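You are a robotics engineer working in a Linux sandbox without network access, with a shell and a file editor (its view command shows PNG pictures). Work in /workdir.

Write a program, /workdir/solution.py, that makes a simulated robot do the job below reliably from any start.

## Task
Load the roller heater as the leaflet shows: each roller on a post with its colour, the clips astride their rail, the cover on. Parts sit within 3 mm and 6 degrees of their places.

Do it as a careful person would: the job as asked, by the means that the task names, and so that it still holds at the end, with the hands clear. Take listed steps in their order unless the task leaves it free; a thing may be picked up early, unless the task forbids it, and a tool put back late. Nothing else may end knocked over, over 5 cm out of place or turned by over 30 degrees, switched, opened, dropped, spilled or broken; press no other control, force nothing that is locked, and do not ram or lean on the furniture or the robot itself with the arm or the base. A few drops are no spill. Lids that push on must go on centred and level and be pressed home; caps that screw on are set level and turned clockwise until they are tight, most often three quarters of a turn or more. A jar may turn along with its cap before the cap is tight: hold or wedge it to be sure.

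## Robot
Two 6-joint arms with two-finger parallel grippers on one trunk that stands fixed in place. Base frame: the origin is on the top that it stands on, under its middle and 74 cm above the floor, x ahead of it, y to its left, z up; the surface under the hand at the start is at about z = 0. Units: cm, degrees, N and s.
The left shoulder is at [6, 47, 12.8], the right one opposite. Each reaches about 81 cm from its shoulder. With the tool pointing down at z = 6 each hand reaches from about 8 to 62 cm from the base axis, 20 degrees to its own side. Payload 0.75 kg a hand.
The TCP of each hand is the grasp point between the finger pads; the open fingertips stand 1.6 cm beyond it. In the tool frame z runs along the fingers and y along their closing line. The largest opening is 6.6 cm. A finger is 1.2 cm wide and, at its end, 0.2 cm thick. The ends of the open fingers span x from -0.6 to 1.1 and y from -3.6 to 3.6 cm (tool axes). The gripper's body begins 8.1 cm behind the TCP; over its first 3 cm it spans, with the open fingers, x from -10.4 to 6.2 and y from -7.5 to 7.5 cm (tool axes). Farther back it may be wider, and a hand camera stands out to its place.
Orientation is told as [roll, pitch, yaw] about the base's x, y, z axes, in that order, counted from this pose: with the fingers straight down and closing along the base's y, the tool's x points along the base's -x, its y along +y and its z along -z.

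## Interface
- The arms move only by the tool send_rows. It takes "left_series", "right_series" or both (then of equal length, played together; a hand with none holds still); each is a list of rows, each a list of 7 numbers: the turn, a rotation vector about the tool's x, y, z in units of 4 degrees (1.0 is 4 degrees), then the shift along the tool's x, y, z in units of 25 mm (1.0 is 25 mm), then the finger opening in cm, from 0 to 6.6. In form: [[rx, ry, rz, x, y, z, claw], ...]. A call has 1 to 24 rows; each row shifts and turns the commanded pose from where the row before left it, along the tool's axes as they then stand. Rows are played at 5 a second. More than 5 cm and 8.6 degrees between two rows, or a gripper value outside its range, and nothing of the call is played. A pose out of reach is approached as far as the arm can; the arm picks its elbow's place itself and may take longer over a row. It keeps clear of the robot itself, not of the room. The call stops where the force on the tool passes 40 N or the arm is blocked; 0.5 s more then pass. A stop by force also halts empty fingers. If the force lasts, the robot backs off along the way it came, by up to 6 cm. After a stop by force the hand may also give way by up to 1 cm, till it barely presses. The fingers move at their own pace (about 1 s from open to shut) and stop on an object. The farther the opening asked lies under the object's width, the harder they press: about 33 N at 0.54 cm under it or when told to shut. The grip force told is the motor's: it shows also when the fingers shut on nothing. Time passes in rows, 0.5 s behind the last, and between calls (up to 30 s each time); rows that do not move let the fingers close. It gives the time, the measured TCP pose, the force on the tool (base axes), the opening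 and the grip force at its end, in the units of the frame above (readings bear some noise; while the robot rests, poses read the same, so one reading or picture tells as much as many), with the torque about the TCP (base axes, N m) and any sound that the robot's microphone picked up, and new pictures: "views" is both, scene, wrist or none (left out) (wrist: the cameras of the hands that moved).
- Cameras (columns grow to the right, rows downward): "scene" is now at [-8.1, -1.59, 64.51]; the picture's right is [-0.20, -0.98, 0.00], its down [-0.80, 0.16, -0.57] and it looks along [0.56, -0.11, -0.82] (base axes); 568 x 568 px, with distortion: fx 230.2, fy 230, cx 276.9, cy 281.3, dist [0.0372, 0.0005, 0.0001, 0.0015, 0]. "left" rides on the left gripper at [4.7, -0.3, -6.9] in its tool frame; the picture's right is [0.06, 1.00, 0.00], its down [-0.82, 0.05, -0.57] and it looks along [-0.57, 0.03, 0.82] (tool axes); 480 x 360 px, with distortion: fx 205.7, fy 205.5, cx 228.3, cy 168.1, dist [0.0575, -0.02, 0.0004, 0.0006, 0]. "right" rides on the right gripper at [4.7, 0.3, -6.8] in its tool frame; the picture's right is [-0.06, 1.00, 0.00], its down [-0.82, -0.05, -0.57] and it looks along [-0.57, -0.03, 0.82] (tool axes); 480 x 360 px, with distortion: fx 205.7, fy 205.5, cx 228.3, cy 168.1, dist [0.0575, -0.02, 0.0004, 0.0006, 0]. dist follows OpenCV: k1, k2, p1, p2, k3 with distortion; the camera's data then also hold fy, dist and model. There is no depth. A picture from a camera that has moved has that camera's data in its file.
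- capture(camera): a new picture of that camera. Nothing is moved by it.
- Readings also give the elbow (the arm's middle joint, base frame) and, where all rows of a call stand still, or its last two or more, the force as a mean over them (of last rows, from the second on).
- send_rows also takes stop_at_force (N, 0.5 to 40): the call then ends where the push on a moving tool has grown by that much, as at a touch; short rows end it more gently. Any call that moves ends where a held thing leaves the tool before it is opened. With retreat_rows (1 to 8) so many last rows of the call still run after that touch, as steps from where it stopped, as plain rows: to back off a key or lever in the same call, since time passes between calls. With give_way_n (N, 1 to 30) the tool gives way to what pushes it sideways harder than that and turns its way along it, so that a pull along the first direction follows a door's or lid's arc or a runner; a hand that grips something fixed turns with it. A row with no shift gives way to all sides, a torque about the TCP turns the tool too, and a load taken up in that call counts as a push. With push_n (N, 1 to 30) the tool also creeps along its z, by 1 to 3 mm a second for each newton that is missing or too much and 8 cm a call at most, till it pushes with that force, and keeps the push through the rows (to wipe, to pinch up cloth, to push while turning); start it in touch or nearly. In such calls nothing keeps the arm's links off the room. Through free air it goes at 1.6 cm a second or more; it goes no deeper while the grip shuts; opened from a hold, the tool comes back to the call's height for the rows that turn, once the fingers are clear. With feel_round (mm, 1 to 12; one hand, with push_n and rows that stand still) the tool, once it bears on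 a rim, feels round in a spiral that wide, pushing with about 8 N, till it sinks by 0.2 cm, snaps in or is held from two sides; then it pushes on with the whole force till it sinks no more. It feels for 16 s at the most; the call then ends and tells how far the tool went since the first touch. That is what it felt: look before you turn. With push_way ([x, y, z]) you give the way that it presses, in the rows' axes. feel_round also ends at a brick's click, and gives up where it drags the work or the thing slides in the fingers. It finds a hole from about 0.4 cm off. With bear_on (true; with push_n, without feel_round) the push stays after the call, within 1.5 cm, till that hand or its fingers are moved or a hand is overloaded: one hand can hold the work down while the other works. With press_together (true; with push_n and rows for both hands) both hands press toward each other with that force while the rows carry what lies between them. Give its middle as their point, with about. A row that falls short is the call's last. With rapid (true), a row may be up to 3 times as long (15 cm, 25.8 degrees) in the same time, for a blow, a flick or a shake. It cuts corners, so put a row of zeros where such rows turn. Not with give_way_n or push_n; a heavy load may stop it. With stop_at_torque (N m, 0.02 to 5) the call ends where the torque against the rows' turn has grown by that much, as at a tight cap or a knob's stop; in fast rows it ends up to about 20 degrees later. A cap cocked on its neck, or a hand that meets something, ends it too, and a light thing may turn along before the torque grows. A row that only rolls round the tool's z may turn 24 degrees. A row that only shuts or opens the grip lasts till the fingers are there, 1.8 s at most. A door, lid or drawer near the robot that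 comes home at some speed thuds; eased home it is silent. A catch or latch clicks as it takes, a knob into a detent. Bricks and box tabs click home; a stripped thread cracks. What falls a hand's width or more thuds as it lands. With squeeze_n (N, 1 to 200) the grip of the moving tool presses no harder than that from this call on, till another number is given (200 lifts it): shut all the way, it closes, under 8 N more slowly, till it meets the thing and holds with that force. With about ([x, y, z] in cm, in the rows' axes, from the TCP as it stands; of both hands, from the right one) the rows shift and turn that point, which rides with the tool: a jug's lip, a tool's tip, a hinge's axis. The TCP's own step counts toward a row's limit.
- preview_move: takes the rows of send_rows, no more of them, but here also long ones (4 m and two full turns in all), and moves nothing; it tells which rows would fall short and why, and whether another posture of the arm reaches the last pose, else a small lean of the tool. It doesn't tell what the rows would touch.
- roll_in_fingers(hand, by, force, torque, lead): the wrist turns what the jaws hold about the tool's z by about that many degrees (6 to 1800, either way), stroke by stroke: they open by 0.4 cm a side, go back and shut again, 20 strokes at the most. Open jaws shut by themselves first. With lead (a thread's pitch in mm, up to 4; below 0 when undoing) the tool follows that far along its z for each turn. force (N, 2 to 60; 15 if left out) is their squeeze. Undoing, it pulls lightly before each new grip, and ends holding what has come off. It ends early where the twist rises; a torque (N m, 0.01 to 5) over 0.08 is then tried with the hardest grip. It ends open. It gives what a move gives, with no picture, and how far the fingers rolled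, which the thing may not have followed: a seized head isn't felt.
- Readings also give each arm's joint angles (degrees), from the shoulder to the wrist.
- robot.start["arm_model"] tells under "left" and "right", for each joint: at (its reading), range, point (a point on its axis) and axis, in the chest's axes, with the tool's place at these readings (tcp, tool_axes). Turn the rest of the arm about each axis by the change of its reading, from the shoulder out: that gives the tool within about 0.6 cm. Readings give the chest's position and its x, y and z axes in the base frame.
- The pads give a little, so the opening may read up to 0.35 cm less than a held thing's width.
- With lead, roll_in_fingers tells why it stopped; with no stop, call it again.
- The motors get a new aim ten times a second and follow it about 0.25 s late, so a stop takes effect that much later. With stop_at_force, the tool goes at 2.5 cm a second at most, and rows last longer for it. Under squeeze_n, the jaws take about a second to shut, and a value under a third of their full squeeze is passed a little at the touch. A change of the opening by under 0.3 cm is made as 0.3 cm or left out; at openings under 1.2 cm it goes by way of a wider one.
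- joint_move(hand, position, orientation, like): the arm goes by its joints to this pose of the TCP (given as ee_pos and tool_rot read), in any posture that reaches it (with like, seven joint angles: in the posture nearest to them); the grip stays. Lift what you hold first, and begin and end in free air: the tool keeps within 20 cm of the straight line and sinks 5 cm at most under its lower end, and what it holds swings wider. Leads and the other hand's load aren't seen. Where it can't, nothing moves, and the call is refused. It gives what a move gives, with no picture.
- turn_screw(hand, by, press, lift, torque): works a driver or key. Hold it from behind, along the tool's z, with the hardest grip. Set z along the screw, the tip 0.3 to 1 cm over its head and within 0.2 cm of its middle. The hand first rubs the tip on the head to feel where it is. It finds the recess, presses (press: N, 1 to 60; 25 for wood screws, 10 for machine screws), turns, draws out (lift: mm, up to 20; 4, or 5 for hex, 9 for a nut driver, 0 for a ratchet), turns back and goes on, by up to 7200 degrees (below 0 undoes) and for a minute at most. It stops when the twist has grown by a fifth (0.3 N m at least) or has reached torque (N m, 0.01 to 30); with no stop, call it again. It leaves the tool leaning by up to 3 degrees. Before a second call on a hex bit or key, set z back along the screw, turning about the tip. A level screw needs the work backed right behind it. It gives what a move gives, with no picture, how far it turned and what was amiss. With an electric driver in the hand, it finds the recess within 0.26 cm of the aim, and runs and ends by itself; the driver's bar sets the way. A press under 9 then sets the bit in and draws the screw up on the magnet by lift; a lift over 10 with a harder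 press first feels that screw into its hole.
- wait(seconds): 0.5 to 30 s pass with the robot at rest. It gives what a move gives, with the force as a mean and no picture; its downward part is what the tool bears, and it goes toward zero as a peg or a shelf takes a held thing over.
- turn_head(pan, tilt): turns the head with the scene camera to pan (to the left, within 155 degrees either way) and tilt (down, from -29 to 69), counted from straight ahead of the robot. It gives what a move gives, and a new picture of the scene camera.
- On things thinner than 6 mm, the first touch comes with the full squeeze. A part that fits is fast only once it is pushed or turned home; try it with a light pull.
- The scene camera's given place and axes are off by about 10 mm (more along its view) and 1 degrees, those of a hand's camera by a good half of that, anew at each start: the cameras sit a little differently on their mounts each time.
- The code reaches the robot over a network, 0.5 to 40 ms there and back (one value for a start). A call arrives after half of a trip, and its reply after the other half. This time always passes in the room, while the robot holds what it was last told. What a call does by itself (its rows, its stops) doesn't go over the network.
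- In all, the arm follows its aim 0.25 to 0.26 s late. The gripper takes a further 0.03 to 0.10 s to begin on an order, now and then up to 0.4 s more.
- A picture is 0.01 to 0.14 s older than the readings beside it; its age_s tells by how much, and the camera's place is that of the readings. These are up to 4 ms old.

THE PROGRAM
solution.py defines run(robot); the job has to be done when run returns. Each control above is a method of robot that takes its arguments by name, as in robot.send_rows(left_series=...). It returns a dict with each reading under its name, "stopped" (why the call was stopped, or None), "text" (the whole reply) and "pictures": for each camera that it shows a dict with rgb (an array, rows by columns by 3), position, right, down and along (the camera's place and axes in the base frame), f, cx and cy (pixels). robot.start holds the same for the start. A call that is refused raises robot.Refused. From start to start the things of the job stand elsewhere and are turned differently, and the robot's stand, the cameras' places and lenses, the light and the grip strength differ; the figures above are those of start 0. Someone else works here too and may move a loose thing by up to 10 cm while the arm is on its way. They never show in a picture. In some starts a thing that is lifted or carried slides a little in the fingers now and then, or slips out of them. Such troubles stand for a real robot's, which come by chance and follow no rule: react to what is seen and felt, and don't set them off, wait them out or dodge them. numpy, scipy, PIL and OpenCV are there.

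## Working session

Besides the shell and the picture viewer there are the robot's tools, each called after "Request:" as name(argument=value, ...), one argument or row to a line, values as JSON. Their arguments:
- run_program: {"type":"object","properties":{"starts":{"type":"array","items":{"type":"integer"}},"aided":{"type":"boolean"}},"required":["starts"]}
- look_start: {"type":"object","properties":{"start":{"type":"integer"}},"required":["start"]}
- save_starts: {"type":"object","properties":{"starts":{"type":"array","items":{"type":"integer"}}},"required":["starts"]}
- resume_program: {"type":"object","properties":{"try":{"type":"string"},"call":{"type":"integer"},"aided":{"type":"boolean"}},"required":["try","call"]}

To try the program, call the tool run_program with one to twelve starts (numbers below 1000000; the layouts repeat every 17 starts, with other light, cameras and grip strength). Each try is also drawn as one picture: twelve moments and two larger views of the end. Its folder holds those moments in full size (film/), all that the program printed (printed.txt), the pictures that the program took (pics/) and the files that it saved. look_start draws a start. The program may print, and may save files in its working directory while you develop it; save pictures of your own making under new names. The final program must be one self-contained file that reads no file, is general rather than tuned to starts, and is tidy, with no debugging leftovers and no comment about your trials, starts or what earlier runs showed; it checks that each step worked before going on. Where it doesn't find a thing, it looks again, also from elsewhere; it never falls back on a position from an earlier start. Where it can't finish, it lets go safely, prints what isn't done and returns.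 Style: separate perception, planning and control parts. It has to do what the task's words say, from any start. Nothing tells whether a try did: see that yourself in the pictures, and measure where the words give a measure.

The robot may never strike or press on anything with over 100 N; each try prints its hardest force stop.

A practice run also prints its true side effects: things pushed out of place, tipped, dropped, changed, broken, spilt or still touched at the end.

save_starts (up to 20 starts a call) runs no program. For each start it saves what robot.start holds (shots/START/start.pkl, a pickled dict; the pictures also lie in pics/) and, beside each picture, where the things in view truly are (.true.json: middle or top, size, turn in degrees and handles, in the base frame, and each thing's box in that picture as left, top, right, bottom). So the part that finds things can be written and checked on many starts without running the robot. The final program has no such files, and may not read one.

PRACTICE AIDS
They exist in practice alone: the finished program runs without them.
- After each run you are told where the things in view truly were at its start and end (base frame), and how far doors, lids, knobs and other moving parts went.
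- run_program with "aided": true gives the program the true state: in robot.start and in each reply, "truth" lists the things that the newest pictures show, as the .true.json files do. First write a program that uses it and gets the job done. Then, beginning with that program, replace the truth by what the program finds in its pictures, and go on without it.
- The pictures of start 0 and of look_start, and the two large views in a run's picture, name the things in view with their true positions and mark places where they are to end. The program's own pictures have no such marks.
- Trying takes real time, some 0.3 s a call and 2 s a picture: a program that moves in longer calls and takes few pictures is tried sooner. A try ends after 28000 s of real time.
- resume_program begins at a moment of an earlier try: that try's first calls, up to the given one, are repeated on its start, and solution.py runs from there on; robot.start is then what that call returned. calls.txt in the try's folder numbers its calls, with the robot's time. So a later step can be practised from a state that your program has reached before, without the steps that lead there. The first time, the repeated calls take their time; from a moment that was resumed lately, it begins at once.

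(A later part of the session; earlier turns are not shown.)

```bash
cd /workdir && wc -l src/*.py && cat src/10_geometry.py src/20_shape.py src/30_things.py
```

```text
   164 src/10_geometry.py
    99 src/20_shape.py
   202 src/30_things.py
   186 src/40_view.py
    52 src/45_search.py
   206 src/50_find.py
    71 src/55_calib.py
   132 src/60_table.py
   269 src/70_plan.py
   247 src/80_arm.py
   451 src/90_job.py
  2079 total
"""Load a hot-roller heater: rollers on their posts, clips on the rail, cover on.

The file has four parts:
  geometry    poses, the arm's kinematics and the shapes of the things
  perception  finding things in pictures and fitting their edges; calibration
  planning    choosing a hand, a grasp and, where no hand reaches both ends, a stopover
  control     moving the arms, picking, seating, checking, and the job itself
Lengths are in cm and angles in degrees. A pose is a 4 x 4 matrix.
"""
import copy
import functools
import itertools
from collections import Counter, namedtuple

import cv2
import numpy as np
from scipy.optimize import least_squares
from scipy.spatial.transform import Rotation

# =============================================================================
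# Geometry
# =============================================================================

X, Y, Z = np.eye(3)
HANDS = ("left", "right")
SIDE = {"left": 1, "right": -1}
TOOL_DOWN = np.diag([-1.0, 1.0, -1.0])


def unit(v):
    return v / np.maximum(np.linalg.norm(v, axis=-1, keepdims=True), 1e-9)


def wrap(angle, period=360):
    return (angle + period / 2) % period - period / 2


def turn(axis, angle):
    """The rotation about axis 0, 1 or 2."""
    c, s = np.cos(np.radians(angle)), np.sin(np.radians(angle))
    i, j = (axis + 1) % 3, (axis + 2) % 3
    R = np.eye(3)
    R[i, i], R[i, j], R[j, i], R[j, j] = c, -s, s, c
    return R


def pose(R=np.eye(3), p=(0, 0, 0)):
    T = np.eye(4)
    T[:3, :3], T[:3, 3] = R, p
    return T


def upright(x, y, z=0.0, yaw=0.0):
    return pose(turn(2, yaw), (x, y, z))


def inverse(T):
    return pose(T[:3, :3].T, -T[:3, :3].T @ T[:3, 3])


def apply(T, points):
    return np.asarray(points, float) @ T[:3, :3].T + T[:3, 3]


def shifted(T, by):
    """One pose, or a stack of them, moved without turning."""
    return T + pose(p=by) - np.eye(4)


def turned_about(T, R, pivot):
    return pose(R, pivot - R @ pivot) @ T


def yaw_of(T):
    return np.degrees(np.arctan2(T[1, 0], T[0, 0]))


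def tilt_of(T):
    return np.degrees(np.arccos(np.clip(T[2, 2], -1, 1)))


def on_table(T):
    return upright(*T[:2, 3], 0, yaw_of(T))


def apart(A, B):
    """The distance between two poses, seen from above."""
    return np.linalg.norm(A[:2, 3] - B[:2, 3])


def from_twist(x):
    """A pose from a rotation vector (radians) and a shift."""
    return pose(Rotation.from_rotvec(x[:3]).as_matrix(), x[3:])


def to_twist(T):
    return np.r_[Rotation.from_matrix(T[:3, :3]).as_rotvec(), T[:3, 3]]


def differ(A, B, distance, angle):
    change = to_twist(inverse(A) @ B)
    return np.linalg.norm(change[3:]) > distance or np.linalg.norm(change[:3]) > np.radians(angle)


def adjoint(T):
    """Carries a small twist from the frame T into the frame that T is given in."""
    R = T[:3, :3]
    return np.block([[R, np.zeros((3, 3))], [np.cross(T[:3, 3], R.T).T, R]])


def spread(turns, shifts):
    """The covariance of a twist with these deviations about and along the axes."""
    return np.diag(np.r_[np.radians(turns) * np.ones(3), np.multiply(shifts, np.ones(3))] ** 2)


# ---- The arm ----------------------------------------------------------------

UPPER_ARM, FOREARM, WRIST_TO_TCP = np.array([6.0, 0.0, 30.0]), 30.0, 19.97
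FLANGE = turn(1, 90)


def shoulder(hand):
    return np.array([6.0, 47.0 * SIDE[hand], 12.8])


def forward_kinematics(hand, q):
    upper = turn(2, q[0]) @ turn(1, q[1])
    fore = upper @ turn(1, q[2] - 90)
    R = fore @ turn(0, q[3]) @ turn(1, q[4]) @ turn(0, q[5]) @ FLANGE
    return pose(R, shoulder(hand) + upper @ UPPER_ARM + fore[:, 0] * FOREARM + R[:, 2] * WRIST_TO_TCP)


def inverse_kinematics(hand, T):
    """The joint angles for one tool pose or for a stack of them; out of reach the arm is straight."""
    wrist = T[..., :3, 3] - T[..., :3, 2] * WRIST_TO_TCP - shoulder(hand)
    x, y, z = np.moveaxis(wrist, -1, 0)
    upper, crook = np.linalg.norm(UPPER_ARM), np.arctan2(UPPER_ARM[0], UPPER_ARM[2])
    bend = np.arccos(np.clip((x * x + y * y + z * z - upper ** 2 - FOREARM ** 2) / (2 * upper * FOREARM), -1, 1))
    rise = np.arctan2(z, np.hypot(x, y)) + np.arctan2(FOREARM * np.sin(bend), upper + FOREARM * np.cos(bend))
    a1, dip = np.arctan2(y, x), bend - rise
    ahead = np.stack([np.cos(a1) * np.cos(dip), np.sin(a1) * np.cos(dip), -np.sin(dip)], -1)
    across = np.stack([-np.sin(a1), np.cos(a1), 0 * a1], -1)
    M = np.stack([ahead, across, np.cross(ahead, across)], -2) @ T[..., :3, :3] @ FLANGE.T
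    return np.degrees(np.stack([a1, np.pi / 2 - crook - rise, bend + crook,
                                np.arctan2(M[..., 1, 0], -M[..., 2, 0]),
                                np.arccos(np.clip(M[..., 0, 0], -1, 1)),
                                np.arctan2(M[..., 0, 1], M[..., 0, 2])], -1))


def tool_pose(position, yaw=0.0, pitch=0.0):
    """Fingers down, turned by yaw, then pitched so that they point away from the camera's side."""
    return pose(turn(2, yaw) @ turn(1, -pitch) @ TOOL_DOWN, position)


def read_tool_pose(reply, hand):
    R = Rotation.from_euler("xyz", reply[hand + "_tool_rot"], degrees=True).as_matrix()
    return pose(R @ TOOL_DOWN, reply[hand + "_ee_pos"])


def read_camera_pose(picture):
    u, _, vt = np.linalg.svd(np.array([picture["right"], picture["down"], picture["along"]]).T)
    return pose(u @ vt, picture["position"])


# ---- Shapes -----------------------------------------------------------------

STUFFS = ("nothing", "purple", "pink", "green", "yellow", "maroon", "dark", "white", "metal", "clear")
NOTHING, PURPLE, PINK, GREEN, YELLOW, MAROON, DARK, WHITE, METAL, CLEAR = range(len(STUFFS))
ANYTHING = tuple(range(len(STUFFS)))


class Shape:
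    """Solids, which may hide each other, and points on their edges, to be matched to a picture.

    An edge point shows on the outline if the outline's normal lies between its two face
    normals. Rounding is the radius that the edge is rounded with; slack is how far it may
    lie off its place, for edges of loose parts.
    """

    def __init__(self):
        self.boxes, self.cylinders, self.edges = [], [], []

    def edge(self, points, along, face_a, face_b, stuff, rounding=0.0, beyond=ANYTHING, side=0, slack=0.0):
        n = len(points)
        vectors = [np.broadcast_to(np.asarray(v, float), (n, 3)) for v in (points, along, face_a, face_b)]
        allowed = np.isin(ANYTHING, beyond) & (np.array(ANYTHING) != stuff)
        self.edges.append((*vectors, np.full(n, stuff), np.full(n, rounding), np.tile(allowed, (n, 1)),
                           np.full(n, side), np.full(n, slack)))

    def line(self, a, b, count, *faces_and_stuff, **more):
        a, b = np.array(a, float), np.array(b, float)
        self.edge(a + (np.arange(count)[:, None] + 0.5) / count * (b - a), unit(b - a), *faces_and_stuff, **more)

    def circle(self, centre, radius, count, face, stuff, **more):
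        angle = np.arange(count) * 2 * np.pi / count
        out = np.stack([np.cos(angle), np.sin(angle), 0 * angle], 1)
        self.edge(centre + out * radius, np.cross(Z, out), out, face, stuff, **more)

    def flanks(self, x, y, z0, z1, radius, count, stuff, **more):
        for side in (-1, 1):
            self.line((x, y, z0), (x, y, z1), count, 0 * Z, 0 * Z, stuff, rounding=radius, side=side, **more)

    def cylinder(self, x, y, z0, z1, radius, stuff):
        self.cylinders.append((x, y, z0, z1, radius, stuff))

    def box(self, centre, half, stuff, spacing=None, rounding=0.0, R=np.eye(3), **more):
        centre, half = np.array(centre, float), np.array(half, float)
        self.boxes.append((centre, half, R, stuff))
        for i, sign_a, sign_b in itertools.product(range(3), (-1, 1), (-1, 1)) if spacing else ():
            j, k = (i + 1) % 3, (i + 2) % 3
            a, b = sign_a * R[:, j], sign_b * R[:, k]
            round_by = 0.0 if min(a[2], b[2]) < -0.99 else rounding
            middle = centre + a * (half[j] - round_by) + b * (half[k] - round_by)
            reach = R[:, i] * (half[i] - rounding)
            self.line(middle - reach, middle + reach, int(np.ceil(2 * half[i] / spacing)), a, b, stuff,
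                      rounding=round_by, **more)

    def finish(self):
        (self.points, self.along, self.face_a, self.face_b, self.stuff, self.rounding, self.allowed,
         self.side, self.slack) = (np.concatenate(column) for column in zip(*self.edges))
        self.edges_only = not self.boxes and not self.cylinders
        self.boxes = [np.array(column) for column in zip(*self.boxes)]
        self.cylinders = np.array(self.cylinders).reshape(-1, 6).T
        opaque = self.points[self.stuff != CLEAR]
        self.middle = (opaque.min(0) + opaque.max(0)) / 2
        self.radius = 1.15 * np.linalg.norm(opaque - self.middle, axis=1).max()
        return self

    def outline(self, eye):
        """The edge points as seen from eye, their outward normals, and which may be on the outline."""
        normal = unit(np.cross(self.along, self.points - eye))
        outward = np.sign((normal * (self.face_a + self.face_b)).sum(1))
        normal *= np.where(self.side, self.side, outward)[:, None]
        shows = ((normal * self.face_a).sum(1) > -0.02) & ((normal * self.face_b).sum(1) > -0.02)
        return self.points + normal * self.rounding[:, None], normal, shows

    def cast(self, eye, through):
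        """How far each ray from eye through a point goes, and the stuff that it meets."""
        rays = unit(through - eye)
        enter, leave = [np.full((len(rays), 1), 1e6)], [np.full((len(rays), 1), 2e6)]
        stuffs = [[NOTHING]]
        with np.errstate(all="ignore"):
            if self.boxes:
                centre, half, R, stuff = self.boxes
                origin = np.einsum("bi,bij->bj", eye - centre, R)
                slope = 1 / (rays @ R.transpose(1, 0, 2).reshape(3, -1)).reshape(len(rays), len(R), 3)
                middle, span = -origin * slope, half * np.abs(slope)
                enter.append((middle - span).max(2))
                leave.append((middle + span).min(2))
                stuffs.append(stuff)
            x, y, z0, z1, radius, stuff = self.cylinders
            origin = np.stack([eye[0] - x, eye[1] - y])
            a, b = (rays[:, :2] ** 2).sum(1, keepdims=True), rays[:, :2] @ origin
            root = np.sqrt(b * b - a * ((origin ** 2).sum(0) - radius ** 2))
            low, high = (z0 - eye[2]) / rays[:, 2:], (z1 - eye[2]) / rays[:, 2:]
            enter.append(np.maximum((-b - root) / a, np.minimum(low, high)))
            leave.append(np.minimum((-b + root) / a, np.maximum(low, high)))
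            stuffs.append(stuff.astype(int))
            enter, leave = np.hstack(enter), np.hstack(leave)
            enter = np.where((enter < leave) & (enter > 0), enter, np.inf)
        return enter.min(1), np.concatenate(stuffs)[enter.argmin(1)]


# ---- The things of the job --------------------------------------------------
# Each has its origin in the middle of its foot. The heater's x points to the clip rail,
# a clip's x runs across its rail, and the cover's x runs along its handle.

RIM_TOP, DECK_TOP, RAIL_TOP, POST_TOP = 4.3, 5.0, 7.2, 9.6
RAIL_X, ROLLER_HEIGHT, COVER_TOP = 10.4, 6.2, 8.2
POST_RADIUS = {PURPLE: 1.0, PINK: 0.72, GREEN: 0.47}


def roller_shape(colour, radius):
    shape, low, high, top = Shape(), 0.53, ROLLER_HEIGHT - 0.55, ROLLER_HEIGHT
    shape.cylinder(0, 0, 0, low, 0.97 * radius, WHITE)
    shape.cylinder(0, 0, low, high, 0.98 * radius, colour)
    shape.cylinder(0, 0, high, top, radius, WHITE)
    shape.cylinder(0, 0, top, top + 0.01, 0.484 * radius, colour)
    shape.circle(top * Z, 0.484 * radius, 32, 0 * Z, colour)
    shape.circle(top * Z, radius, 28, Z, WHITE, beyond=[NOTHING])
    shape.circle(high * Z, radius, 40, 0 * Z, WHITE, beyond=[colour])
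    shape.circle(low * Z, 0.98 * radius, 40, 0 * Z, colour)
    shape.flanks(0, 0, low + 0.2, high - 0.3, 0.98 * radius, 16, colour)
    return shape.finish()


def clip_shape():
    shape = Shape()

    def slab(a, b, half_thick, half_long, y=0.0):
        a, b = np.array([a[0], y, a[1]]), np.array([b[0], y, b[1]])
        along = unit(b - a)
        shape.box((a + b) / 2, (np.linalg.norm(b - a) / 2 + 0.12, half_long, half_thick), YELLOW, spacing=0.24,
                  R=np.c_[along, Y, np.cross(along, Y)])

    slab((-0.49, 2.53), (0.49, 2.53), 0.16, 1.2)
    for s in (-1, 1):
        slab((s * 0.49, 2.53), (s * 1.06, 1.71), 0.16, 1.2)
        slab((s * 1.06, 1.71), (s * 1.06, 0.89), 0.16, 1.2)
        slab((s * 0.45, 2.63), (s * 0.8, 3.72), 0.125, 0.79)
        for y in np.linspace(-0.99, 0.99, 4):
            slab((s * 1.06, 0.89), (s * 0.57, 0.19), 0.16, 0.21, y)
    return shape.finish()


def cover_shape():
    shape = Shape()
    shape.box((0, 0, COVER_TOP + 1.0), (3.52, 0.78, 1.0), MAROON, spacing=0.21, rounding=0.21)
    half, wall, top = np.array([13.22, 7.2, 0]), 0.14, 8.07 * Z
    for out in (X, Y, -X, -Y):
        along = np.cross(Z, out)
        middle, reach = out * half, along * (half - 0.5)
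        shape.box(middle + (top - wall * out) / 2, np.abs(along * half + (top + wall * out) / 2), CLEAR)
        for offset, faces in ((top, (out, Z)), (0, (out, -Z)), (-wall * out, (-out, -Z))):
            shape.line(middle + offset - reach, middle + offset + reach, int(np.abs(reach).sum() / 0.25), *faces, CLEAR)
    return shape.finish()


Grasp = namedtuple("Grasp", "tool pinch width makeshift")
ALL_ROUND = range(-175, 180, 10)


def grasps(width, depth, height, yaw=0, pitches=(0, 8, 16, 24)):
    """Tool poses in a part's frame that pinch it at that height, that far from the TCP along the fingers.

    Grasps from all round are makeshift: they serve only to put the part down somewhere else.
    """
    pinch, tools = np.array([0.28, 0, depth]), [tool_pose((0, 0, 0), yaw, pitch) for pitch in pitches]
    return [Grasp(shifted(tool, height * Z - apply(tool, pinch)), pinch, width, pitches is ALL_ROUND) for tool in tools]


class Kind:
    """A sort of part.

    blocks      its bulk, as (half x, half y, radius, top) of rounded prisms
    entry       the height over its seat at which it meets its post, rail or deck
    rests       the ways that it can lie on the table, other than upright
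    resistance  the force that it may take to get past the entry
    lean        the tilt on its seat beyond which it is set right
    easy        the hand's tilt at its seat that costs 1 in a plan
    shows_at    about the height of its coloured middle, however it has fallen
    turns       the turns about its axis that leave it as it is
    """

    def __init__(self, name, stuff, shape, blocks, grasps, entry, rests=(), resistance=7, lean=3.5, easy=35):
        self.name, self.stuff, self.shape, self.blocks = name, stuff, shape, np.array(blocks, float)
        self.grasps, self.entry, self.resistance, self.lean, self.easy = grasps, entry, resistance, lean, easy
        self.round, self.shows_at = not self.blocks[:, :2].any(), 1.3 if rests else shape.middle[2]
        self.turns = np.array([upright(0, 0, 0, angle) for angle in range(0, 360, 10 if self.round else 180)])
        lying = [pose(R, -R @ shape.middle) for R in rests]
        self.rests = [shifted(T, -self.span(T)[0] * Z) for T in lying]

    def corners(self, place):
        """Points that mark out the part's bulk."""
        ring = np.array([turn(2, angle)[:, 0] for angle in range(0, 360, 30)])
        bulk = [np.sign(ring.round(3)) * [half_x, half_y, 0] + radius * ring + z * Z
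                for (half_x, half_y, radius, top), low in zip(self.blocks, (0, self.blocks[0, 3])) for z in (low, top)]
        return apply(place, np.concatenate(bulk))

    def span(self, place):
        """The heights of the part's lowest and highest points."""
        heights = self.corners(place)[:, 2]
        return heights.min(), heights.max()


def roller_kind(name, colour, radius):
    width, height = 2 * radius - 0.17, ROLLER_HEIGHT - 2.1
    return Kind(name, colour, roller_shape(colour, radius), [(0, 0, radius, ROLLER_HEIGHT)],
                grasps(width, 1.7, height) + grasps(width, 1.15, height, 0, ALL_ROUND), POST_TOP - DECK_TOP,
                rests=[turn(1, 90)])


ROLLERS = LARGE, MEDIUM, SMALL = (roller_kind("large purple roller", PURPLE, 1.85),
                                  roller_kind("medium pink roller", PINK, 1.415),
                                  roller_kind("small green roller", GREEN, 1.125))
CLIP = Kind("clip", YELLOW, clip_shape(), [(1.22, 1.2, 0, 2.4), (0.95, 0.8, 0, 3.85)],
            grasps(1.65, 0.42, 3.8, 90) + grasps(2.3, 1.2, 2.25, 0, ALL_ROUND) + grasps(2.3, 1.4, 1.45, 90, ALL_ROUND),
            RAIL_TOP - DECK_TOP, rests=[turn(0, 90), turn(1, 98)], resistance=26, easy=18)
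COVER = Kind("cover", MAROON, cover_shape(), [(13.3, 7.3, 0, COVER_TOP), (3.5, 0.8, 0, COVER_TOP + 2)],
             grasps(1.45, 1.1, COVER_TOP + 1.1), DECK_TOP - RIM_TOP, lean=1.2)
KINDS = (*ROLLERS, CLIP, COVER)  # in the leaflet's order

# What goes where, in the heater's frame.
SLOTS = ([(LARGE, upright(-10.2 + 5.0 * k, 3.5, DECK_TOP)) for k in range(4)]
         + [(MEDIUM, upright(-10.6 + 3.8 * k, -3.8, DECK_TOP)) for k in range(3)]
         + [(SMALL, upright(0.5 + 3.1 * k, -3.8, DECK_TOP)) for k in range(3)]
         + [(CLIP, upright(RAIL_X, -4.5 + 3.0 * k, DECK_TOP)) for k in range(4)]
         + [(COVER, upright(0, 0, RIM_TOP))])


@functools.lru_cache(maxsize=4)
def heater_shape(loaded=frozenset()):
    shape = Shape()
    shape.box((0, 0, RIM_TOP / 2), (13.5, 7.5, RIM_TOP / 2), WHITE)
    shape.box((0, 0, (RIM_TOP + DECK_TOP) / 2), (12.9, 6.9, (DECK_TOP - RIM_TOP) / 2), DARK, spacing=0.45,
              rounding=0.26, beyond=[NOTHING, WHITE])
    shape.box((RAIL_X, 0, (DECK_TOP + RAIL_TOP) / 2), (0.26, 6.1, (RAIL_TOP - DECK_TOP) / 2 - 0.02), WHITE,
              spacing=0.45, rounding=0.05, beyond=[DARK])
    for k in range(-2, 3):
        shape.box((RAIL_X, 3.02 * k, DECK_TOP + 0.4), (0.79, 0.145, 0.4), WHITE, spacing=0.2, rounding=0.05,
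                  beyond=[DARK])
    for slot, (kind, seat) in enumerate(SLOTS):
        x, y, z = seat[:3, 3]
        if kind.round and slot in loaded:
            for _, _, low, high, radius, stuff in kind.shape.cylinders.T:
                shape.cylinder(x, y, z + low, z + high, radius + 0.1 * (low < ROLLER_HEIGHT), stuff)
            shape.circle((x, y, z + ROLLER_HEIGHT), -radius, 12, 0 * Z, WHITE, slack=0.2)  # the rim's inner edge
        elif kind.round:
            ring, post = kind.blocks[0, 2] + 0.16, POST_RADIUS[kind.stuff]
            shape.cylinder(x, y, z, z + 0.02, ring, kind.stuff)
            shape.cylinder(x, y, z, POST_TOP, post + 0.03, METAL)
            shape.circle(seat[:3, 3] + 0.02 * Z, ring, 28, 0 * Z, kind.stuff, beyond=[DARK])
            shape.flanks(x, y, z + 2.5, POST_TOP - 0.7, post, 4, METAL, beyond=[DARK])
        elif kind is CLIP and slot in loaded:
            for half_x, half_y, _, top in kind.blocks:
                shape.box((x, y, z + top / 2), (half_x + 0.1, half_y + 0.1, top / 2), YELLOW)
    return shape.finish()


# ---- The hand ---------------------------------------------------------------

TIP_NEAR, TIP_FAR = np.array([0.81, 0.03, 1.78]), np.array([-0.18, 0.0, 1.69])
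OUTER_EDGE, INNER_EDGE = np.array([0.188, 0.483, -1.0]), np.array([-0.369, 0.103, -1.0])


def on_finger(points, side, opening):
    return (np.asarray(points) + opening / 2 * Y) * [1, side, 1]


def finger_shape(opening):
    """The edges of both fingers that the hand's camera sees."""
    shape = Shape()
    for side in (-1, 1):
        near, far, outer, inner = on_finger([TIP_NEAR, TIP_FAR, TIP_NEAR + 3 * OUTER_EDGE,
                                             TIP_FAR + 3.7 * INNER_EDGE], side, opening)
        shape.line(near, outer, 20, X + Z, X + Z, DARK)
        shape.line(near, far, 7, -side * Y, -side * Y, DARK)
        shape.line(far, inner, 24, -side * Y - X, -side * Y - X, DARK)
    return shape.finish()


def finger_outline(side, opening):
    """A polygon round all that one finger may hide from the hand's camera."""
    knee, root = TIP_NEAR + 3.9 * OUTER_EDGE, TIP_FAR + 10.5 * INNER_EDGE
    return on_finger([root, TIP_FAR, TIP_NEAR, knee, knee + [0.3, 14, 0], root + 14 * Y], side, opening)


# Points a little outside the hand's body, for clearance checks: the fingers' rail, the camera, a bracket, the wrist.
HAND_BODY = np.array([*itertools.product((-2.6, 2.6), np.linspace(-7.8, 7.8, 7), [-6.7]),
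                      *((x, y, z) for x, z in ((4.0, -7.0), (5.6, -6.3), (6.8, -7.6)) for y in (-1.2, 1.2)),
                      *((x, y, z) for x, z in ((-6, -10), (-10.9, -8.7), (-12.5, -11.2)) for y in (-2.6, 0, 2.6)),
                      *itertools.product((-4, 4), (-3.5, 3.5), (-12, -17, -22))])


@functools.lru_cache(maxsize=None)
def hand_points(opening):
    """Points on the fingers and round the hand's body."""
    points = list(HAND_BODY)
    for back, side in itertools.product((0, 0.6, 1.2, 1.8, 2.4, 3, 3.6, 4.4, 5.2, 6, 7.5), (-1, 1)):
        xs = np.linspace(max(TIP_FAR[0] - 0.4 * back, -2.6), min(TIP_NEAR[0] + 0.05 * back * (back + 1), 2.7), 3)
        ys = (back * INNER_EDGE[1], min(0.12 + 0.44 * back, 2.7))
        points += [on_finger((x, y, 1.75 - back), side, opening) for x in xs for y in ys]
    return np.array(points)
```

```bash
cd /workdir && cat src/70_plan.py
```

```text
# =============================================================================
# Planning
# =============================================================================

CARRY = 13.5  # the height of a carried part's lowest point
FULLY_OPEN, PICK_MARGIN, RELEASE_MARGIN = 6.6, 1.8, 0.7
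RELAY_COST = 5.0
SIDE_ROOM = 59.5  # how far to either side the arms may go, since a wall may stand beside the table
GUARD = 16.5  # the robot lets the knuckles come no nearer than about this to the foot of their arm
KNUCKLES = np.array([(0, -3.5, -3.5), (0, 3.5, -3.5)])
LOWEST_JOINTS, HIGHEST_JOINTS = np.array([-130, -90, 27, -95, 20, -160]), np.array([130, 62, 158, 95, 119, 160])
WIDE_AIMS = ((30, 20), (30, 42), (45, 26))
FURTHER_AIMS = ((16, 8), (44, 4), (46, 46), (18, 30), (30, 56), (54, 14))

# A part goes to a slot, with its place in the heater's frame, or to a place on the table, with no slot.
Move = namedtuple("Move", "cost hand part grasp pick_turn slot place")


def reaches(q):
    return ((q > LOWEST_JOINTS) & (q < HIGHEST_JOINTS)).all(-1)


def carried(tools, points):
    """Points of the tool's frame, for a stack of tool poses."""
    return points @ np.swapaxes(tools[..., :3, :3], -1, -2) + tools[..., None, :3, 3]


def outreach(points):
    """How far the hand reaches toward the leaflet, which leans at the back of the table."""
    return (points[..., 0] - 0.5 * points[..., 2]).max(-1) - 46


def trespass(hand, tools):
    """By how much the arm comes too near to a side wall or to the robot itself, for a stack of tool poses."""
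    bearing, lean = np.radians(np.moveaxis(inverse_kinematics(hand, tools), -1, 0)[:2])
    elbow, body = shoulder(hand)[1] + UPPER_ARM[2] * np.sin(lean) * np.sin(bearing), carried(tools, HAND_BODY)
    aside = np.maximum(np.abs(elbow) + 3.5, np.abs(body[..., 1]).max(-1)) - SIDE_ROOM
    guarded = GUARD - np.linalg.norm(carried(tools, KNUCKLES) - shoulder(hand) * [1, 1, 0.25], axis=-1).min(-1)
    inside = 1.5 - clearance(body, ROBOT).min(-1)
    return np.maximum(aside, 0) + 0.3 * np.maximum(guarded, 0) ** 2 + 3 * np.maximum(inside, 0)


def roomy(hand, tool):
    """The tool's pose, shifted on the level as little as will give the arm room."""
    shifts = grid(9, 1.5)
    costs = 10 * trespass(hand, np.array([shifted(tool, by) for by in shifts])) + np.linalg.norm(shifts, axis=1)
    return shifted(tool, shifts[costs.argmin()])


def within_reach(model, tool, pivot):
    """The tool's pose, leant toward the shoulder about the pivot as far as the arm needs it."""
    axis = unit(np.cross(Z, shoulder(model.hand) - pivot))
    for angle in np.arange(0, 20, 0.5):
        leant = turned_about(tool, Rotation.from_rotvec(np.radians(angle) * axis).as_matrix(), pivot)
        if model.joints(leant)[2] > LOWEST_JOINTS[2]:
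            break
    return leant


def swing(model, start, end):
    """Poses on an arc round the shoulder, turning as the joints do on their straight way."""
    first, last, centre = model.joints(start), model.joints(end), shoulder(model.hand)
    a, b = (np.array([np.hypot(x, y), np.arctan2(y, x), z]) for x, y, z in (T[:3, 3] - centre for T in (start, end)))

    def pose_at(t):
        radius, bearing, z = a + t * (b - a)
        return pose(model.tool(first + t * (last - first))[:3, :3],
                    centre + [radius * np.cos(bearing), radius * np.sin(bearing), z])

    step = 20 * max((to_twist(inverse(pose_at(t)) @ pose_at(t + 0.05)) for t in (0, 0.5, 0.95)), key=np.linalg.norm)
    count = int(max(np.linalg.norm(step[3:]) / 3.0, np.degrees(np.linalg.norm(step[:3])) / 7.0)) + 1
    return [roomy(model.hand, pose_at(k / count)) for k in range(1, count)] + [end]


def aloft(kind, place):
    """The pose at which a part is carried over a place."""
    return shifted(place, max(CARRY - kind.span(place)[0], 0) * Z)


def way_up(tool):
    """The way up between the fingers, scaled to rise by 1."""
    way = Z - tool[2, 1] * tool[:3, 1]
    return way / way[2]


# ---- Where to look from -----------------------------------------------------

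def vantages(model, aims, heights, pitches, ahead):
    """Tool poses that the arm reaches and from which its camera sees one of the aims, with their joint angles."""
    tools = []
    for aim, yaw, pitch, height in itertools.product(aims, range(0, 360, 15), pitches, heights):
        tool = tool_pose((0, 0, height), yaw, pitch)
        eye, ray = apply(tool, model.mount[:3, 3]), tool[:3, :3] @ [-ahead, 0, 1]
        tools.append(shifted(tool, aim - eye - ray * (aim[2] - eye[2]) / ray[2]))
    tools = np.array(tools)
    q, points = model.joints(tools), carried(tools, hand_points(FULLY_OPEN))
    clear = (clearance(points, ROBOT).min(-1) > 3) & (outreach(points) < 0) & (trespass(model.hand, tools) == 0)
    good = reaches(q) & (q[:, 2] > 36) & (np.abs(q[:, 5]) < 110) & clear
    return tools[good], q[good]


def varied_vantages(model, aims, heights, count):
    """Vantages in postures that differ as much as they can."""
    tools, q = vantages(model, aims, heights, (-8, 4, 16, 28), 0.4)
    if not len(tools):
        return []
    spaced = q * [1, 1, 1, 2, 1, 0.5]
    gaps, chosen = -np.linalg.norm(spaced - spaced.mean(0), axis=1), []
    for _ in range(min(count, len(tools))):
        chosen.append(gaps.argmax())
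        gaps = np.linalg.norm(spaced[:, None] - spaced[chosen], axis=2).min(1)
    return [tools[k] for k in chosen[:1] + sorted(chosen[1:], key=lambda k: q[k, 5])]


def heater_vantages(model, heater, count):
    return varied_vantages(model, apply(heater, [(x, 0, DECK_TOP) for x in (-5, 0, 5)]), (17, 23), count)


def stations_round(models, point):
    """A few (hand, tool pose) from which a point is seen from several sides."""
    hand = "left" if point[1] > 0 else "right"
    return [(hand, tool) for tool in varied_vantages(models[hand], [point], [max(17, point[2] + 9)], 4)]


def survey_rounds(models):
    """Lists of (hand, tool pose) that cover the table, first coarsely, then closely."""
    for height, aims in itertools.product((26, 19), (WIDE_AIMS, FURTHER_AIMS)):
        stations = []
        for hand, (x, y) in itertools.product(HANDS, aims):
            tools, q = vantages(models[hand], [np.array([x, y * SIDE[hand], 3.0])], [height], (0, 10, 20, 30), 0.33)
            strain = (q[:, 5] / 90) ** 2 + ramp(q[:, 2], 60, 30) + (1 + tools[:, 2, 2]) * 10
            stations += [(hand, tools[k]) for k in np.argsort(strain)[:1]]
        yield stations


# ---- What to move, and how --------------------------------------------------

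def share_in_sight(model, tools, points):
    """The share of the points that the camera sees beside the fingers, for a stack of tool poses."""
    seen = (points - carried(tools, model.mount[None, :3, 3])) @ tools[..., :3, :3]
    ahead, aside = -seen[..., 0] / seen[..., 2], np.abs(seen[..., 1]) / seen[..., 2]
    return ((ahead > -0.05) & (ahead < 0.4) & (aside < 0.9)).mean(-1)


def posture_costs(model, tools, rises, landmarks):
    """The cost to the arm of these tool poses, and of rising from them, first clear, then to carry."""
    low, clear, carrying = (model.joints(shifted(tools, rise * Z)) for rise in (0, *rises))
    cost = 2 * ramp(carrying[:, 2], 45, 11) ** 2 + 2 * ramp(clear[:, 2], 45, 22) ** 2
    cost += (low[:, 5] / 160) ** 2 + ramp(carrying[:, 4], 112, 120) + 50 * (carrying[:, 4] > 122)
    cost += 10 * np.max([trespass(model.hand, shifted(tools, rise * Z)) for rise in (0, rises[1])], 0)
    for rise in rises if landmarks is not None else ():
        cost += 1.5 * np.exp(-8 * share_in_sight(model, shifted(tools, rise * Z), landmarks))
    return np.where(reaches(low) & reaches(clear), cost, np.inf)


def best_move(part, picks, puts, slot, place):
    total = picks.min(2) + puts.min(2)
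    best = hand, grasp = np.unravel_index(total.argmin(), total.shape)
    pick_turn, put_turn = (part.kind.turns[costs[best].argmin()] for costs in (picks, puts))
    return Move(total[best], HANDS[hand], part, part.grasps[grasp], pick_turn, slot, place @ put_turn)


def cheapest(moves):
    return min((move for move in moves if move and np.isfinite(move.cost)), key=lambda move: move.cost, default=None)


class Planner:
    """Chooses the next move. Costs are arrays by hand, grasp and turn, infinite where a thing can't be done."""

    def __init__(self, models, table):
        self.models, self.table, self.slot = models, table, None

    def site_costs(self, kind, grasps, place, prisms, seated=False):
        """The costs of holding a part at a place."""
        tools = place @ kind.turns @ np.array([[grasp.tool] for grasp in grasps])
        tilt, cant = np.degrees(np.arccos(np.clip([-tools[..., 2, 2], np.abs(tools[..., 2, 1])], -1, 1)))
        makeshift = np.array([[grasp.makeshift] for grasp in grasps])
        usable = (tilt < 60) & (cant > 55) & ~(makeshift & seated)
        cost = (makeshift + (tilt / (kind.easy if seated else 35)) ** 2 + ((90 - cant) / 15) ** 2)[usable]
        tools, bottom = tools[usable], kind.span(place)[0]

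        margin = RELEASE_MARGIN if seated else PICK_MARGIN
        points = carried(tools, np.array([hand_points(grasp.width + margin) for grasp in grasps])[usable.nonzero()[0]])
        near = [p for p in prisms if np.hypot(*(p[:2] - place[:2, 3])) < 26 + np.hypot(*p[3:5]) + p[5]]
        gap = np.minimum(clearance(points, near), points[..., 2] + 0.3 - min(bottom, FOOT)).min(-1, initial=20)
        cost += np.where(gap > -0.3, 2 * np.exp(-gap / 0.5), np.inf) + 0.5 * np.maximum(outreach(points) - 1, 0)
        for failed in self.table.mishaps:
            alike = (tools[:, :3, :3] * failed[:3, :3]).sum((1, 2)) > 1 + 2 * np.cos(np.radians(25))
            cost += 2.5 * alike * (np.linalg.norm(tools[:, :3, 3] - failed[:3, 3], axis=1) < 2.5)

        rises = 1 + (kind.entry if seated else 1), max(CARRY - bottom, 2)
        landmarks = apply(self.table.heater, heater_shape(self.table.loaded).points[::3]) if seated else None
        costs = np.full((len(HANDS), *usable.shape), np.inf)
        costs[:, usable] = [cost + posture_costs(self.models[hand], tools, rises, landmarks) for hand in HANDS]
        return costs

    def pick_costs(self, part):
        if part is self.table.hold:
            return np.array([[[0 if hand == part.hand else np.inf]] for hand in HANDS])
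        return self.site_costs(part.kind, part.grasps, part.place, self.table.prisms([part]))

    def seat_costs(self, slot, grasps=None, also_loaded=()):
        kind, prisms = SLOTS[slot][0], self.table.prisms(self.table.strays(), also_loaded)
        grasps, seat = grasps or kind.grasps, self.table.seat(slot)
        costs = self.site_costs(kind, grasps, seat, prisms, seated=True)
        if kind is CLIP:  # a neighbour on the camera's side hides the divider that a clip is aimed by
            sides = -(seat @ kind.turns)[:, :3, 1]
            costs += 0.7 * (clearance(seat[:3, 3] + 3 * sides + 3 * Z, prisms) < 0)
        return costs

    def next_slot(self, picks):
        """The open slot that begins the cheapest order of filling them all, for parts that cost so much to pick."""
        handicap = np.minimum(picks.min(2), picks.min() + RELAY_COST).clip(0, 50)

        @functools.lru_cache(maxsize=None)
        def cost(slot, earlier):
            return min((self.seat_costs(slot, also_loaded=earlier).min(2) + handicap).min(), 100)

        return min(itertools.permutations(self.table.open_slots()),
                   key=lambda order: sum(cost(slot, frozenset(order[:k])) for k, slot in enumerate(order)))[0]

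    def bare_places(self, part, attitude, hands, count):
        """Poses on the bare table, clear of everything else and handy for these hands."""
        corners = part.kind.corners(attitude)
        ticks = np.array(list(itertools.product(np.linspace(0, 1, 7), repeat=2)))
        outline = np.c_[corners.min(0)[:2] - 0.7 + ticks * (np.ptp(corners, axis=0)[:2] + 1.4), 0 * ticks[:, 0]]
        shifts = CELLS[20:-16:4, 28:96:4].reshape(-1, 3)
        shifts = shifts[self.table.is_bare(outline + shifts[:, None]).mean(1) > 0.97]
        room = clearance(outline + shifts[:, None], self.table.prisms([part])).min(1)
        stretch = sum((np.linalg.norm((shifts - shoulder(hand))[:, :2], axis=1) - 42) ** 2 for hand in hands)
        order = np.argsort(stretch / 100 - np.minimum(room, 8) / 3 + ramp(np.linalg.norm(shifts, axis=1), 22, 12))
        return [shifted(attitude, shifts[k]) for k in order[room[order] > 1.0][:count]]

    def stopover(self, part, picks, onward, rests=(np.eye(4),)):
        """The best move to a place on the table from which a further move, with these costs, takes the part on."""
        kind, prisms, moves = part.kind, self.table.prisms([part]), []
        hands = [HANDS[costs.min((1, 2)).argmin()] for costs in (picks, onward)]
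        for rest in rests:
            yaws = [0] if kind.round and tilt_of(rest) < 1 else range(0, 180 if tilt_of(rest) < 1 else 360, 45)
            for attitude in turned(rest, yaws):
                for place in self.bare_places(part, attitude, hands, max(24 // len(yaws), 4)):
                    there = self.site_costs(kind, kind.grasps, place, prisms)
                    puts = self.site_costs(kind, part.grasps, place, prisms) if part is self.table.hold else there
                    move = best_move(part, picks, puts, None, place)
                    moves.append(move._replace(cost=move.cost + RELAY_COST + (there.min(2) + onward.min(2)).min()))
        return cheapest(moves)

    def turn_over(self, part, picks):
        """The best move that lays a part down so that a hand can stand it up from there."""
        tilts = np.array([[180 - tilt_of(grasp.tool)] for grasp in part.kind.grasps])
        onward = np.where(tilts < 56, (tilts / 35) ** 2, np.inf) * np.ones((len(HANDS), 1, 1))
        return self.stopover(part, picks, onward + 0.01 * picks.min((1, 2), keepdims=True).clip(0, 50), part.kind.rests)

    def next_move(self):
        """The next move, or None."""
        table = self.table
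        options = sorted(((part, self.pick_costs(part)) for part in table.candidates()), key=lambda o: o[1].min())
        if not table.hold or self.slot not in table.open_slots():
            self.slot = self.next_slot(options[0][1])
        seats = self.seat_costs(self.slot)
        move = cheapest(best_move(part, picks, self.seat_costs(self.slot, part.grasps) if table.hold else seats,
                                  self.slot, SLOTS[self.slot][1]) for part, picks in options)
        for part, picks in options:
            least = RELAY_COST + picks.min() + seats.min()
            if np.isfinite(least) and (not move or part is options[0][0] and move.cost > least):
                move = cheapest([move, self.stopover(part, picks, seats)]) or self.turn_over(part, picks)
        return move
```

```bash
cd /workdir && cat src/80_arm.py
```

```text
# =============================================================================
# Control
# =============================================================================

FIRM, SQUEEZE = 26.0, 28.0  # the hardest push and the grip, in newtons


class Setback(Exception):
    """A step did not work; the job takes stock before it goes on."""


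def waypoints(start, end):
    """Poses from start to end, each within one row's limits of the one before."""
    change = to_twist(inverse(start) @ end)
    count = int(max(np.degrees(np.linalg.norm(change[:3])) / 8.2, np.linalg.norm(change[3:]) / 4.5)) + 1
    return [start @ from_twist(change * (k + 1) / count) for k in range(count)]


def row(start, end, opening):
    step = to_twist(inverse(start) @ end)
    return np.r_[np.degrees(step[:3]) / 4, step[3:] / 2.5, opening].tolist()


class Arm:
    """Brings one hand to true poses, learning on the way by how much each joint trails its command.

    The bias corrects the sag and the friction that are expected, and is learnt in free air. In
    contact the soft joints serve as springs: thrust is the deflection that gives the push, and
    strain makes up for the rest of their lag but fades, so that the hand follows a guide.
    For the finest work the other joints are locked, and only the shoulder's lift and the wrist move.
    """

    FINE, COARSE = [1, 3, 4], [0, 2, 5]
    GAIN = np.array([0.7, 0.9, 0.7, 0.7, 0.7, 0.7])
    COMPLIANCE = 32.8 / np.array([80, 250, 250, 45, 45, 10])  # degrees that a joint gives way, per N cm / degree

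    def __init__(self, robot, hand):
        self.robot, self.hand, self.opening = robot, hand, FULLY_OPEN
        reading = read_tool_pose(robot.start, hand)
        self.model = HandModel(hand, inverse(reading) @ read_camera_pose(robot.start["pictures"][hand]))
        self.read(robot.start)
        self.goal, self.heading, self.bias, self.drags = self.tool, np.zeros(6), np.zeros((2, 6)), [5.0]
        self.command = forward_kinematics(hand, self.q + self.trail())
        self.unload()

    @property
    def tool(self):
        return self.model.tool(self.q)

    @property
    def load(self):
        """What bears the hand up, beyond the friction that the readings show on the way down."""
        return self.force[2] - np.median(self.drags[-9:])

    def read(self, reply):
        self.reading, self.q = reply, inverse_kinematics(self.hand, read_tool_pose(reply, self.hand))
        self.width, self.force = reply[self.hand + "_gripper_width"], np.array(reply[self.hand + "_wrist_force"])

    def unload(self):
        self.thrust, self.strain, self.pushes, self.locked = np.zeros(6), np.zeros(6), [0.0], None

    def lock(self, tool, point):
        """Keep the coarse joints as they are in that pose: their jerks would throw the point aside."""
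        self.locked = self.model.joints(within_reach(self.model, tool, apply(tool, point)))
        self.heading[self.COARSE] = 0, 0.4, 0

    def slopes(self, point):
        """How that point of the tool moves with a degree of each joint."""
        return np.array([apply(self.model.tool(self.q + step) - self.tool, point) for step in np.eye(6)])

    def attainable(self, goal, point):
        """The goal, leant about that point of the tool where reach is short or joints are locked."""
        target = apply(goal, point)
        if self.locked is None:
            return within_reach(self.model, goal, target)
        q, slopes = self.locked.copy(), self.slopes(point)[self.FINE]
        for _ in range(4):
            q[self.FINE] += np.linalg.solve(slopes.T, target - apply(self.model.tool(q), point))
        return self.model.tool(q)

    def trail(self):
        """By how much the joints trail through weight and friction."""
        reach = np.linalg.norm(self.goal[:2, 3] - shoulder(self.hand)[:2])
        sag, friction = self.bias + [[0, 0.25 - 0.035 * reach, -0.6, 0, -0.25, 0],
                                     [0.12, 0.42 + 0.014 * reach, 0.5, 0.1, 0.24, 0.15]]
        return sag + self.heading * friction

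    def learn(self, lag):
        self.bias = self.bias + lag / 2 * [np.ones(6), self.heading]

    def play(self, commands, **options):
        """Send commanded poses as rows."""
        path = [self.command]
        for command in commands:
            path += waypoints(path[-1], command)
        for first in range(0, len(path) - 1, 24):
            piece = path[first:first + 25]
            rows = [row(start, end, self.opening) for start, end in zip(piece, piece[1:])]
            reply = self.robot.send_rows(**{self.hand + "_series": rows}, **options)
            self.command = piece[-1]
            self.read(reply)
            if reply["stopped"] or "out of reach" in reply["text"]:
                self.resume_from(reply)
        astray = to_twist(inverse(self.command) @ read_tool_pose(reply, self.hand))
        if np.linalg.norm(astray[:3]) > np.radians(12) or np.linalg.norm(astray[3:]) > 7:
            self.resume_from(reply)
        return reply

    def resume_from(self, reply):
        self.command, self.goal, self.bias = read_tool_pose(reply, self.hand), self.tool, np.zeros((2, 6))
        self.unload()
        raise Setback(f"the {self.hand} arm stopped short: {reply['stopped'] or 'out of reach'}")

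    def set_joints(self, command):
        """Send a nearby commanded pose as a joint move, which holds its aim better than a row. Tells if it went."""
        angles = Rotation.from_matrix(command[:3, :3] @ TOOL_DOWN).as_euler("xyz", degrees=True)
        like = np.insert(inverse_kinematics(self.hand, command), 2, 0)
        try:
            reply = self.robot.joint_move(hand=self.hand, position=command[:3, 3].tolist(),
                                          orientation=angles.tolist(), like=like.tolist())
        except self.robot.Refused:
            return False
        self.command = command
        self.read(reply)
        if reply["stopped"]:
            self.resume_from(reply)
        return True

    def settle(self):
        """Command the very pose that is read: at the start and after a stop the command is known only roughly."""
        if self.set_joints(read_tool_pose(self.reading, self.hand)):
            self.goal = self.tool

    def follow(self, goals, point):
        """Move that point of the tool through true poses. Returns the joints' lag."""
        commands, wanted = [], self.q
        for goal in goals:
            self.goal = self.attainable(goal, point)
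            last, wanted = wanted, self.model.joints(self.goal)
            self.heading = np.clip(self.heading + 8 * (wanted - last), -1, 1)
            commands.append(forward_kinematics(self.hand, wanted + self.trail() + self.thrust + self.strain))
        if self.locked is None or not self.set_joints(commands[-1]):
            self.play(commands)
        return self.GAIN * (wanted - self.q)

    def miss(self, goal, point):
        """The shift that would bring that point of the tool to where the goal has it."""
        return apply(goal, point) - apply(self.tool, point)

    def travel(self, goal, point=np.zeros(3)):
        """Swing over to a pose that is clear of everything."""
        self.bias = np.zeros((2, 6))
        self.learn(0.5 * self.follow(swing(self.model, self.goal, self.attainable(goal, point)), point))

    def lower(self, goal, point, within=0.15, way_up=Z):
        """Come down on the goal through free air, or until the hand meets something. Returns the height left."""
        for _ in range(16):
            height = -self.miss(goal, point)[2]
            if height < within:
                break
            step = min(height, max(0.7, 0.55 * (height - 0.5)))
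            lag = self.follow([shifted(goal, (height - step) * way_up)], point)
            if self.load > 6:
                break
            self.learn(lag)
            if height + self.miss(goal, point)[2] > 0.45:
                self.drags.append(max(self.force[2], self.drags[0]))
        return -self.miss(goal, point)[2]

    def creep(self, goal, point):
        """Come down the last of the way in short steps, each only while that point is right over its place."""
        for _ in range(14):
            miss = self.miss(goal, point)
            if -miss[2] < 0.12:
                break
            step = 0.35 if np.linalg.norm(miss[:2]) < 0.08 else 0.0
            lag = self.follow([shifted(goal, max(-miss[2] - step, 0) * Z)], point)
            if self.load > 6:
                break
            self.learn(0.7 * lag)

    def press(self, goal, point, force):
        """Go down toward the goal along a guide, until it takes that force. Returns the height left."""
        slopes = self.slopes(point)[:, 2]
        give = self.COMPLIANCE * slopes
        high, low = (self.model.joints(self.attainable(shifted(goal, rise * Z), point)) for rise in (0.1, 0))
        for _ in range(40):
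            height, push = -self.miss(goal, point)[2], self.pushes[-1]
            if height < 0.12 or push > force or push > 15 and np.linalg.norm(self.force) > 36:
                break
            stride = np.interp(push, (2, 7), (0.7, 0.25)) if self.locked is None else 0.25
            target = shifted(goal, max(height - stride, 0) * Z)
            lag = self.follow([target], point)
            short = -self.miss(target, point)[2]
            self.pushes.append(max(push + 1.2 * short / (slopes @ give), 0))
            self.thrust = -self.pushes[-1] * give
            self.strain = 0.7 * self.strain + lag + self.GAIN * 10 * (high - low) * short
        return -self.miss(goal, point)[2]

    def relax(self):
        """Stop pressing, and stay where the hand has got to."""
        self.goal, self.heading = self.tool, np.zeros(6)
        self.unload()
        self.follow([self.goal], np.zeros(3))

    def rock_up(self, goal, point, axis):
        """Work a tight part up toward the goal by rocking it about that point. Returns the height left.

        A plain pull would lift the light thing that the part sits on.
        """
        rolls = [Rotation.from_rotvec(np.radians(angle) * axis).as_matrix() for angle in (2.5, *5 * (5, 0, -5, 0))]
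        pull = 0.9
        for _ in range(16):
            height = self.miss(goal, point)[2]
            if height < 0:
                break
            pulled = shifted(goal, (pull - height) * Z)
            self.follow([turned_about(pulled, R, apply(pulled, point)) for R in rolls], point)
            left = self.miss(goal, point)[2]
            self.strain += self.GAIN * (self.model.joints(shifted(goal, -left * Z)) - self.q)
            pull = np.clip(pull + 0.2 - (height - left), 0.6, 1.8)
        self.relax()
        return self.miss(goal, point)[2]

    def rise(self, height, point=np.zeros(3)):
        """Go straight up, gently at first, until that point of the tool is at the height."""
        start = self.goal
        self.unload()
        for _ in range(3):
            low = apply(self.tool, point)[2]
            if low > height - 0.5:
                return
            heights = np.r_[low + 0.1, low + 0.35, np.linspace(low, height, int((height - low) / 1.2) + 2)[1:]]
            self.learn(self.follow([shifted(start, rise * Z) for rise in heights - apply(start, point)[2]], point))

    def set_fingers(self, opening):
        self.opening = min(opening, FULLY_OPEN)
        self.play([self.command] * 2, squeeze_n=SQUEEZE)

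    def picture(self):
        return self.play([self.command], views="wrist")["pictures"][self.hand]

    def look(self):
        picture = self.picture()
        return self.model.view(picture, self.q, self.width)
```

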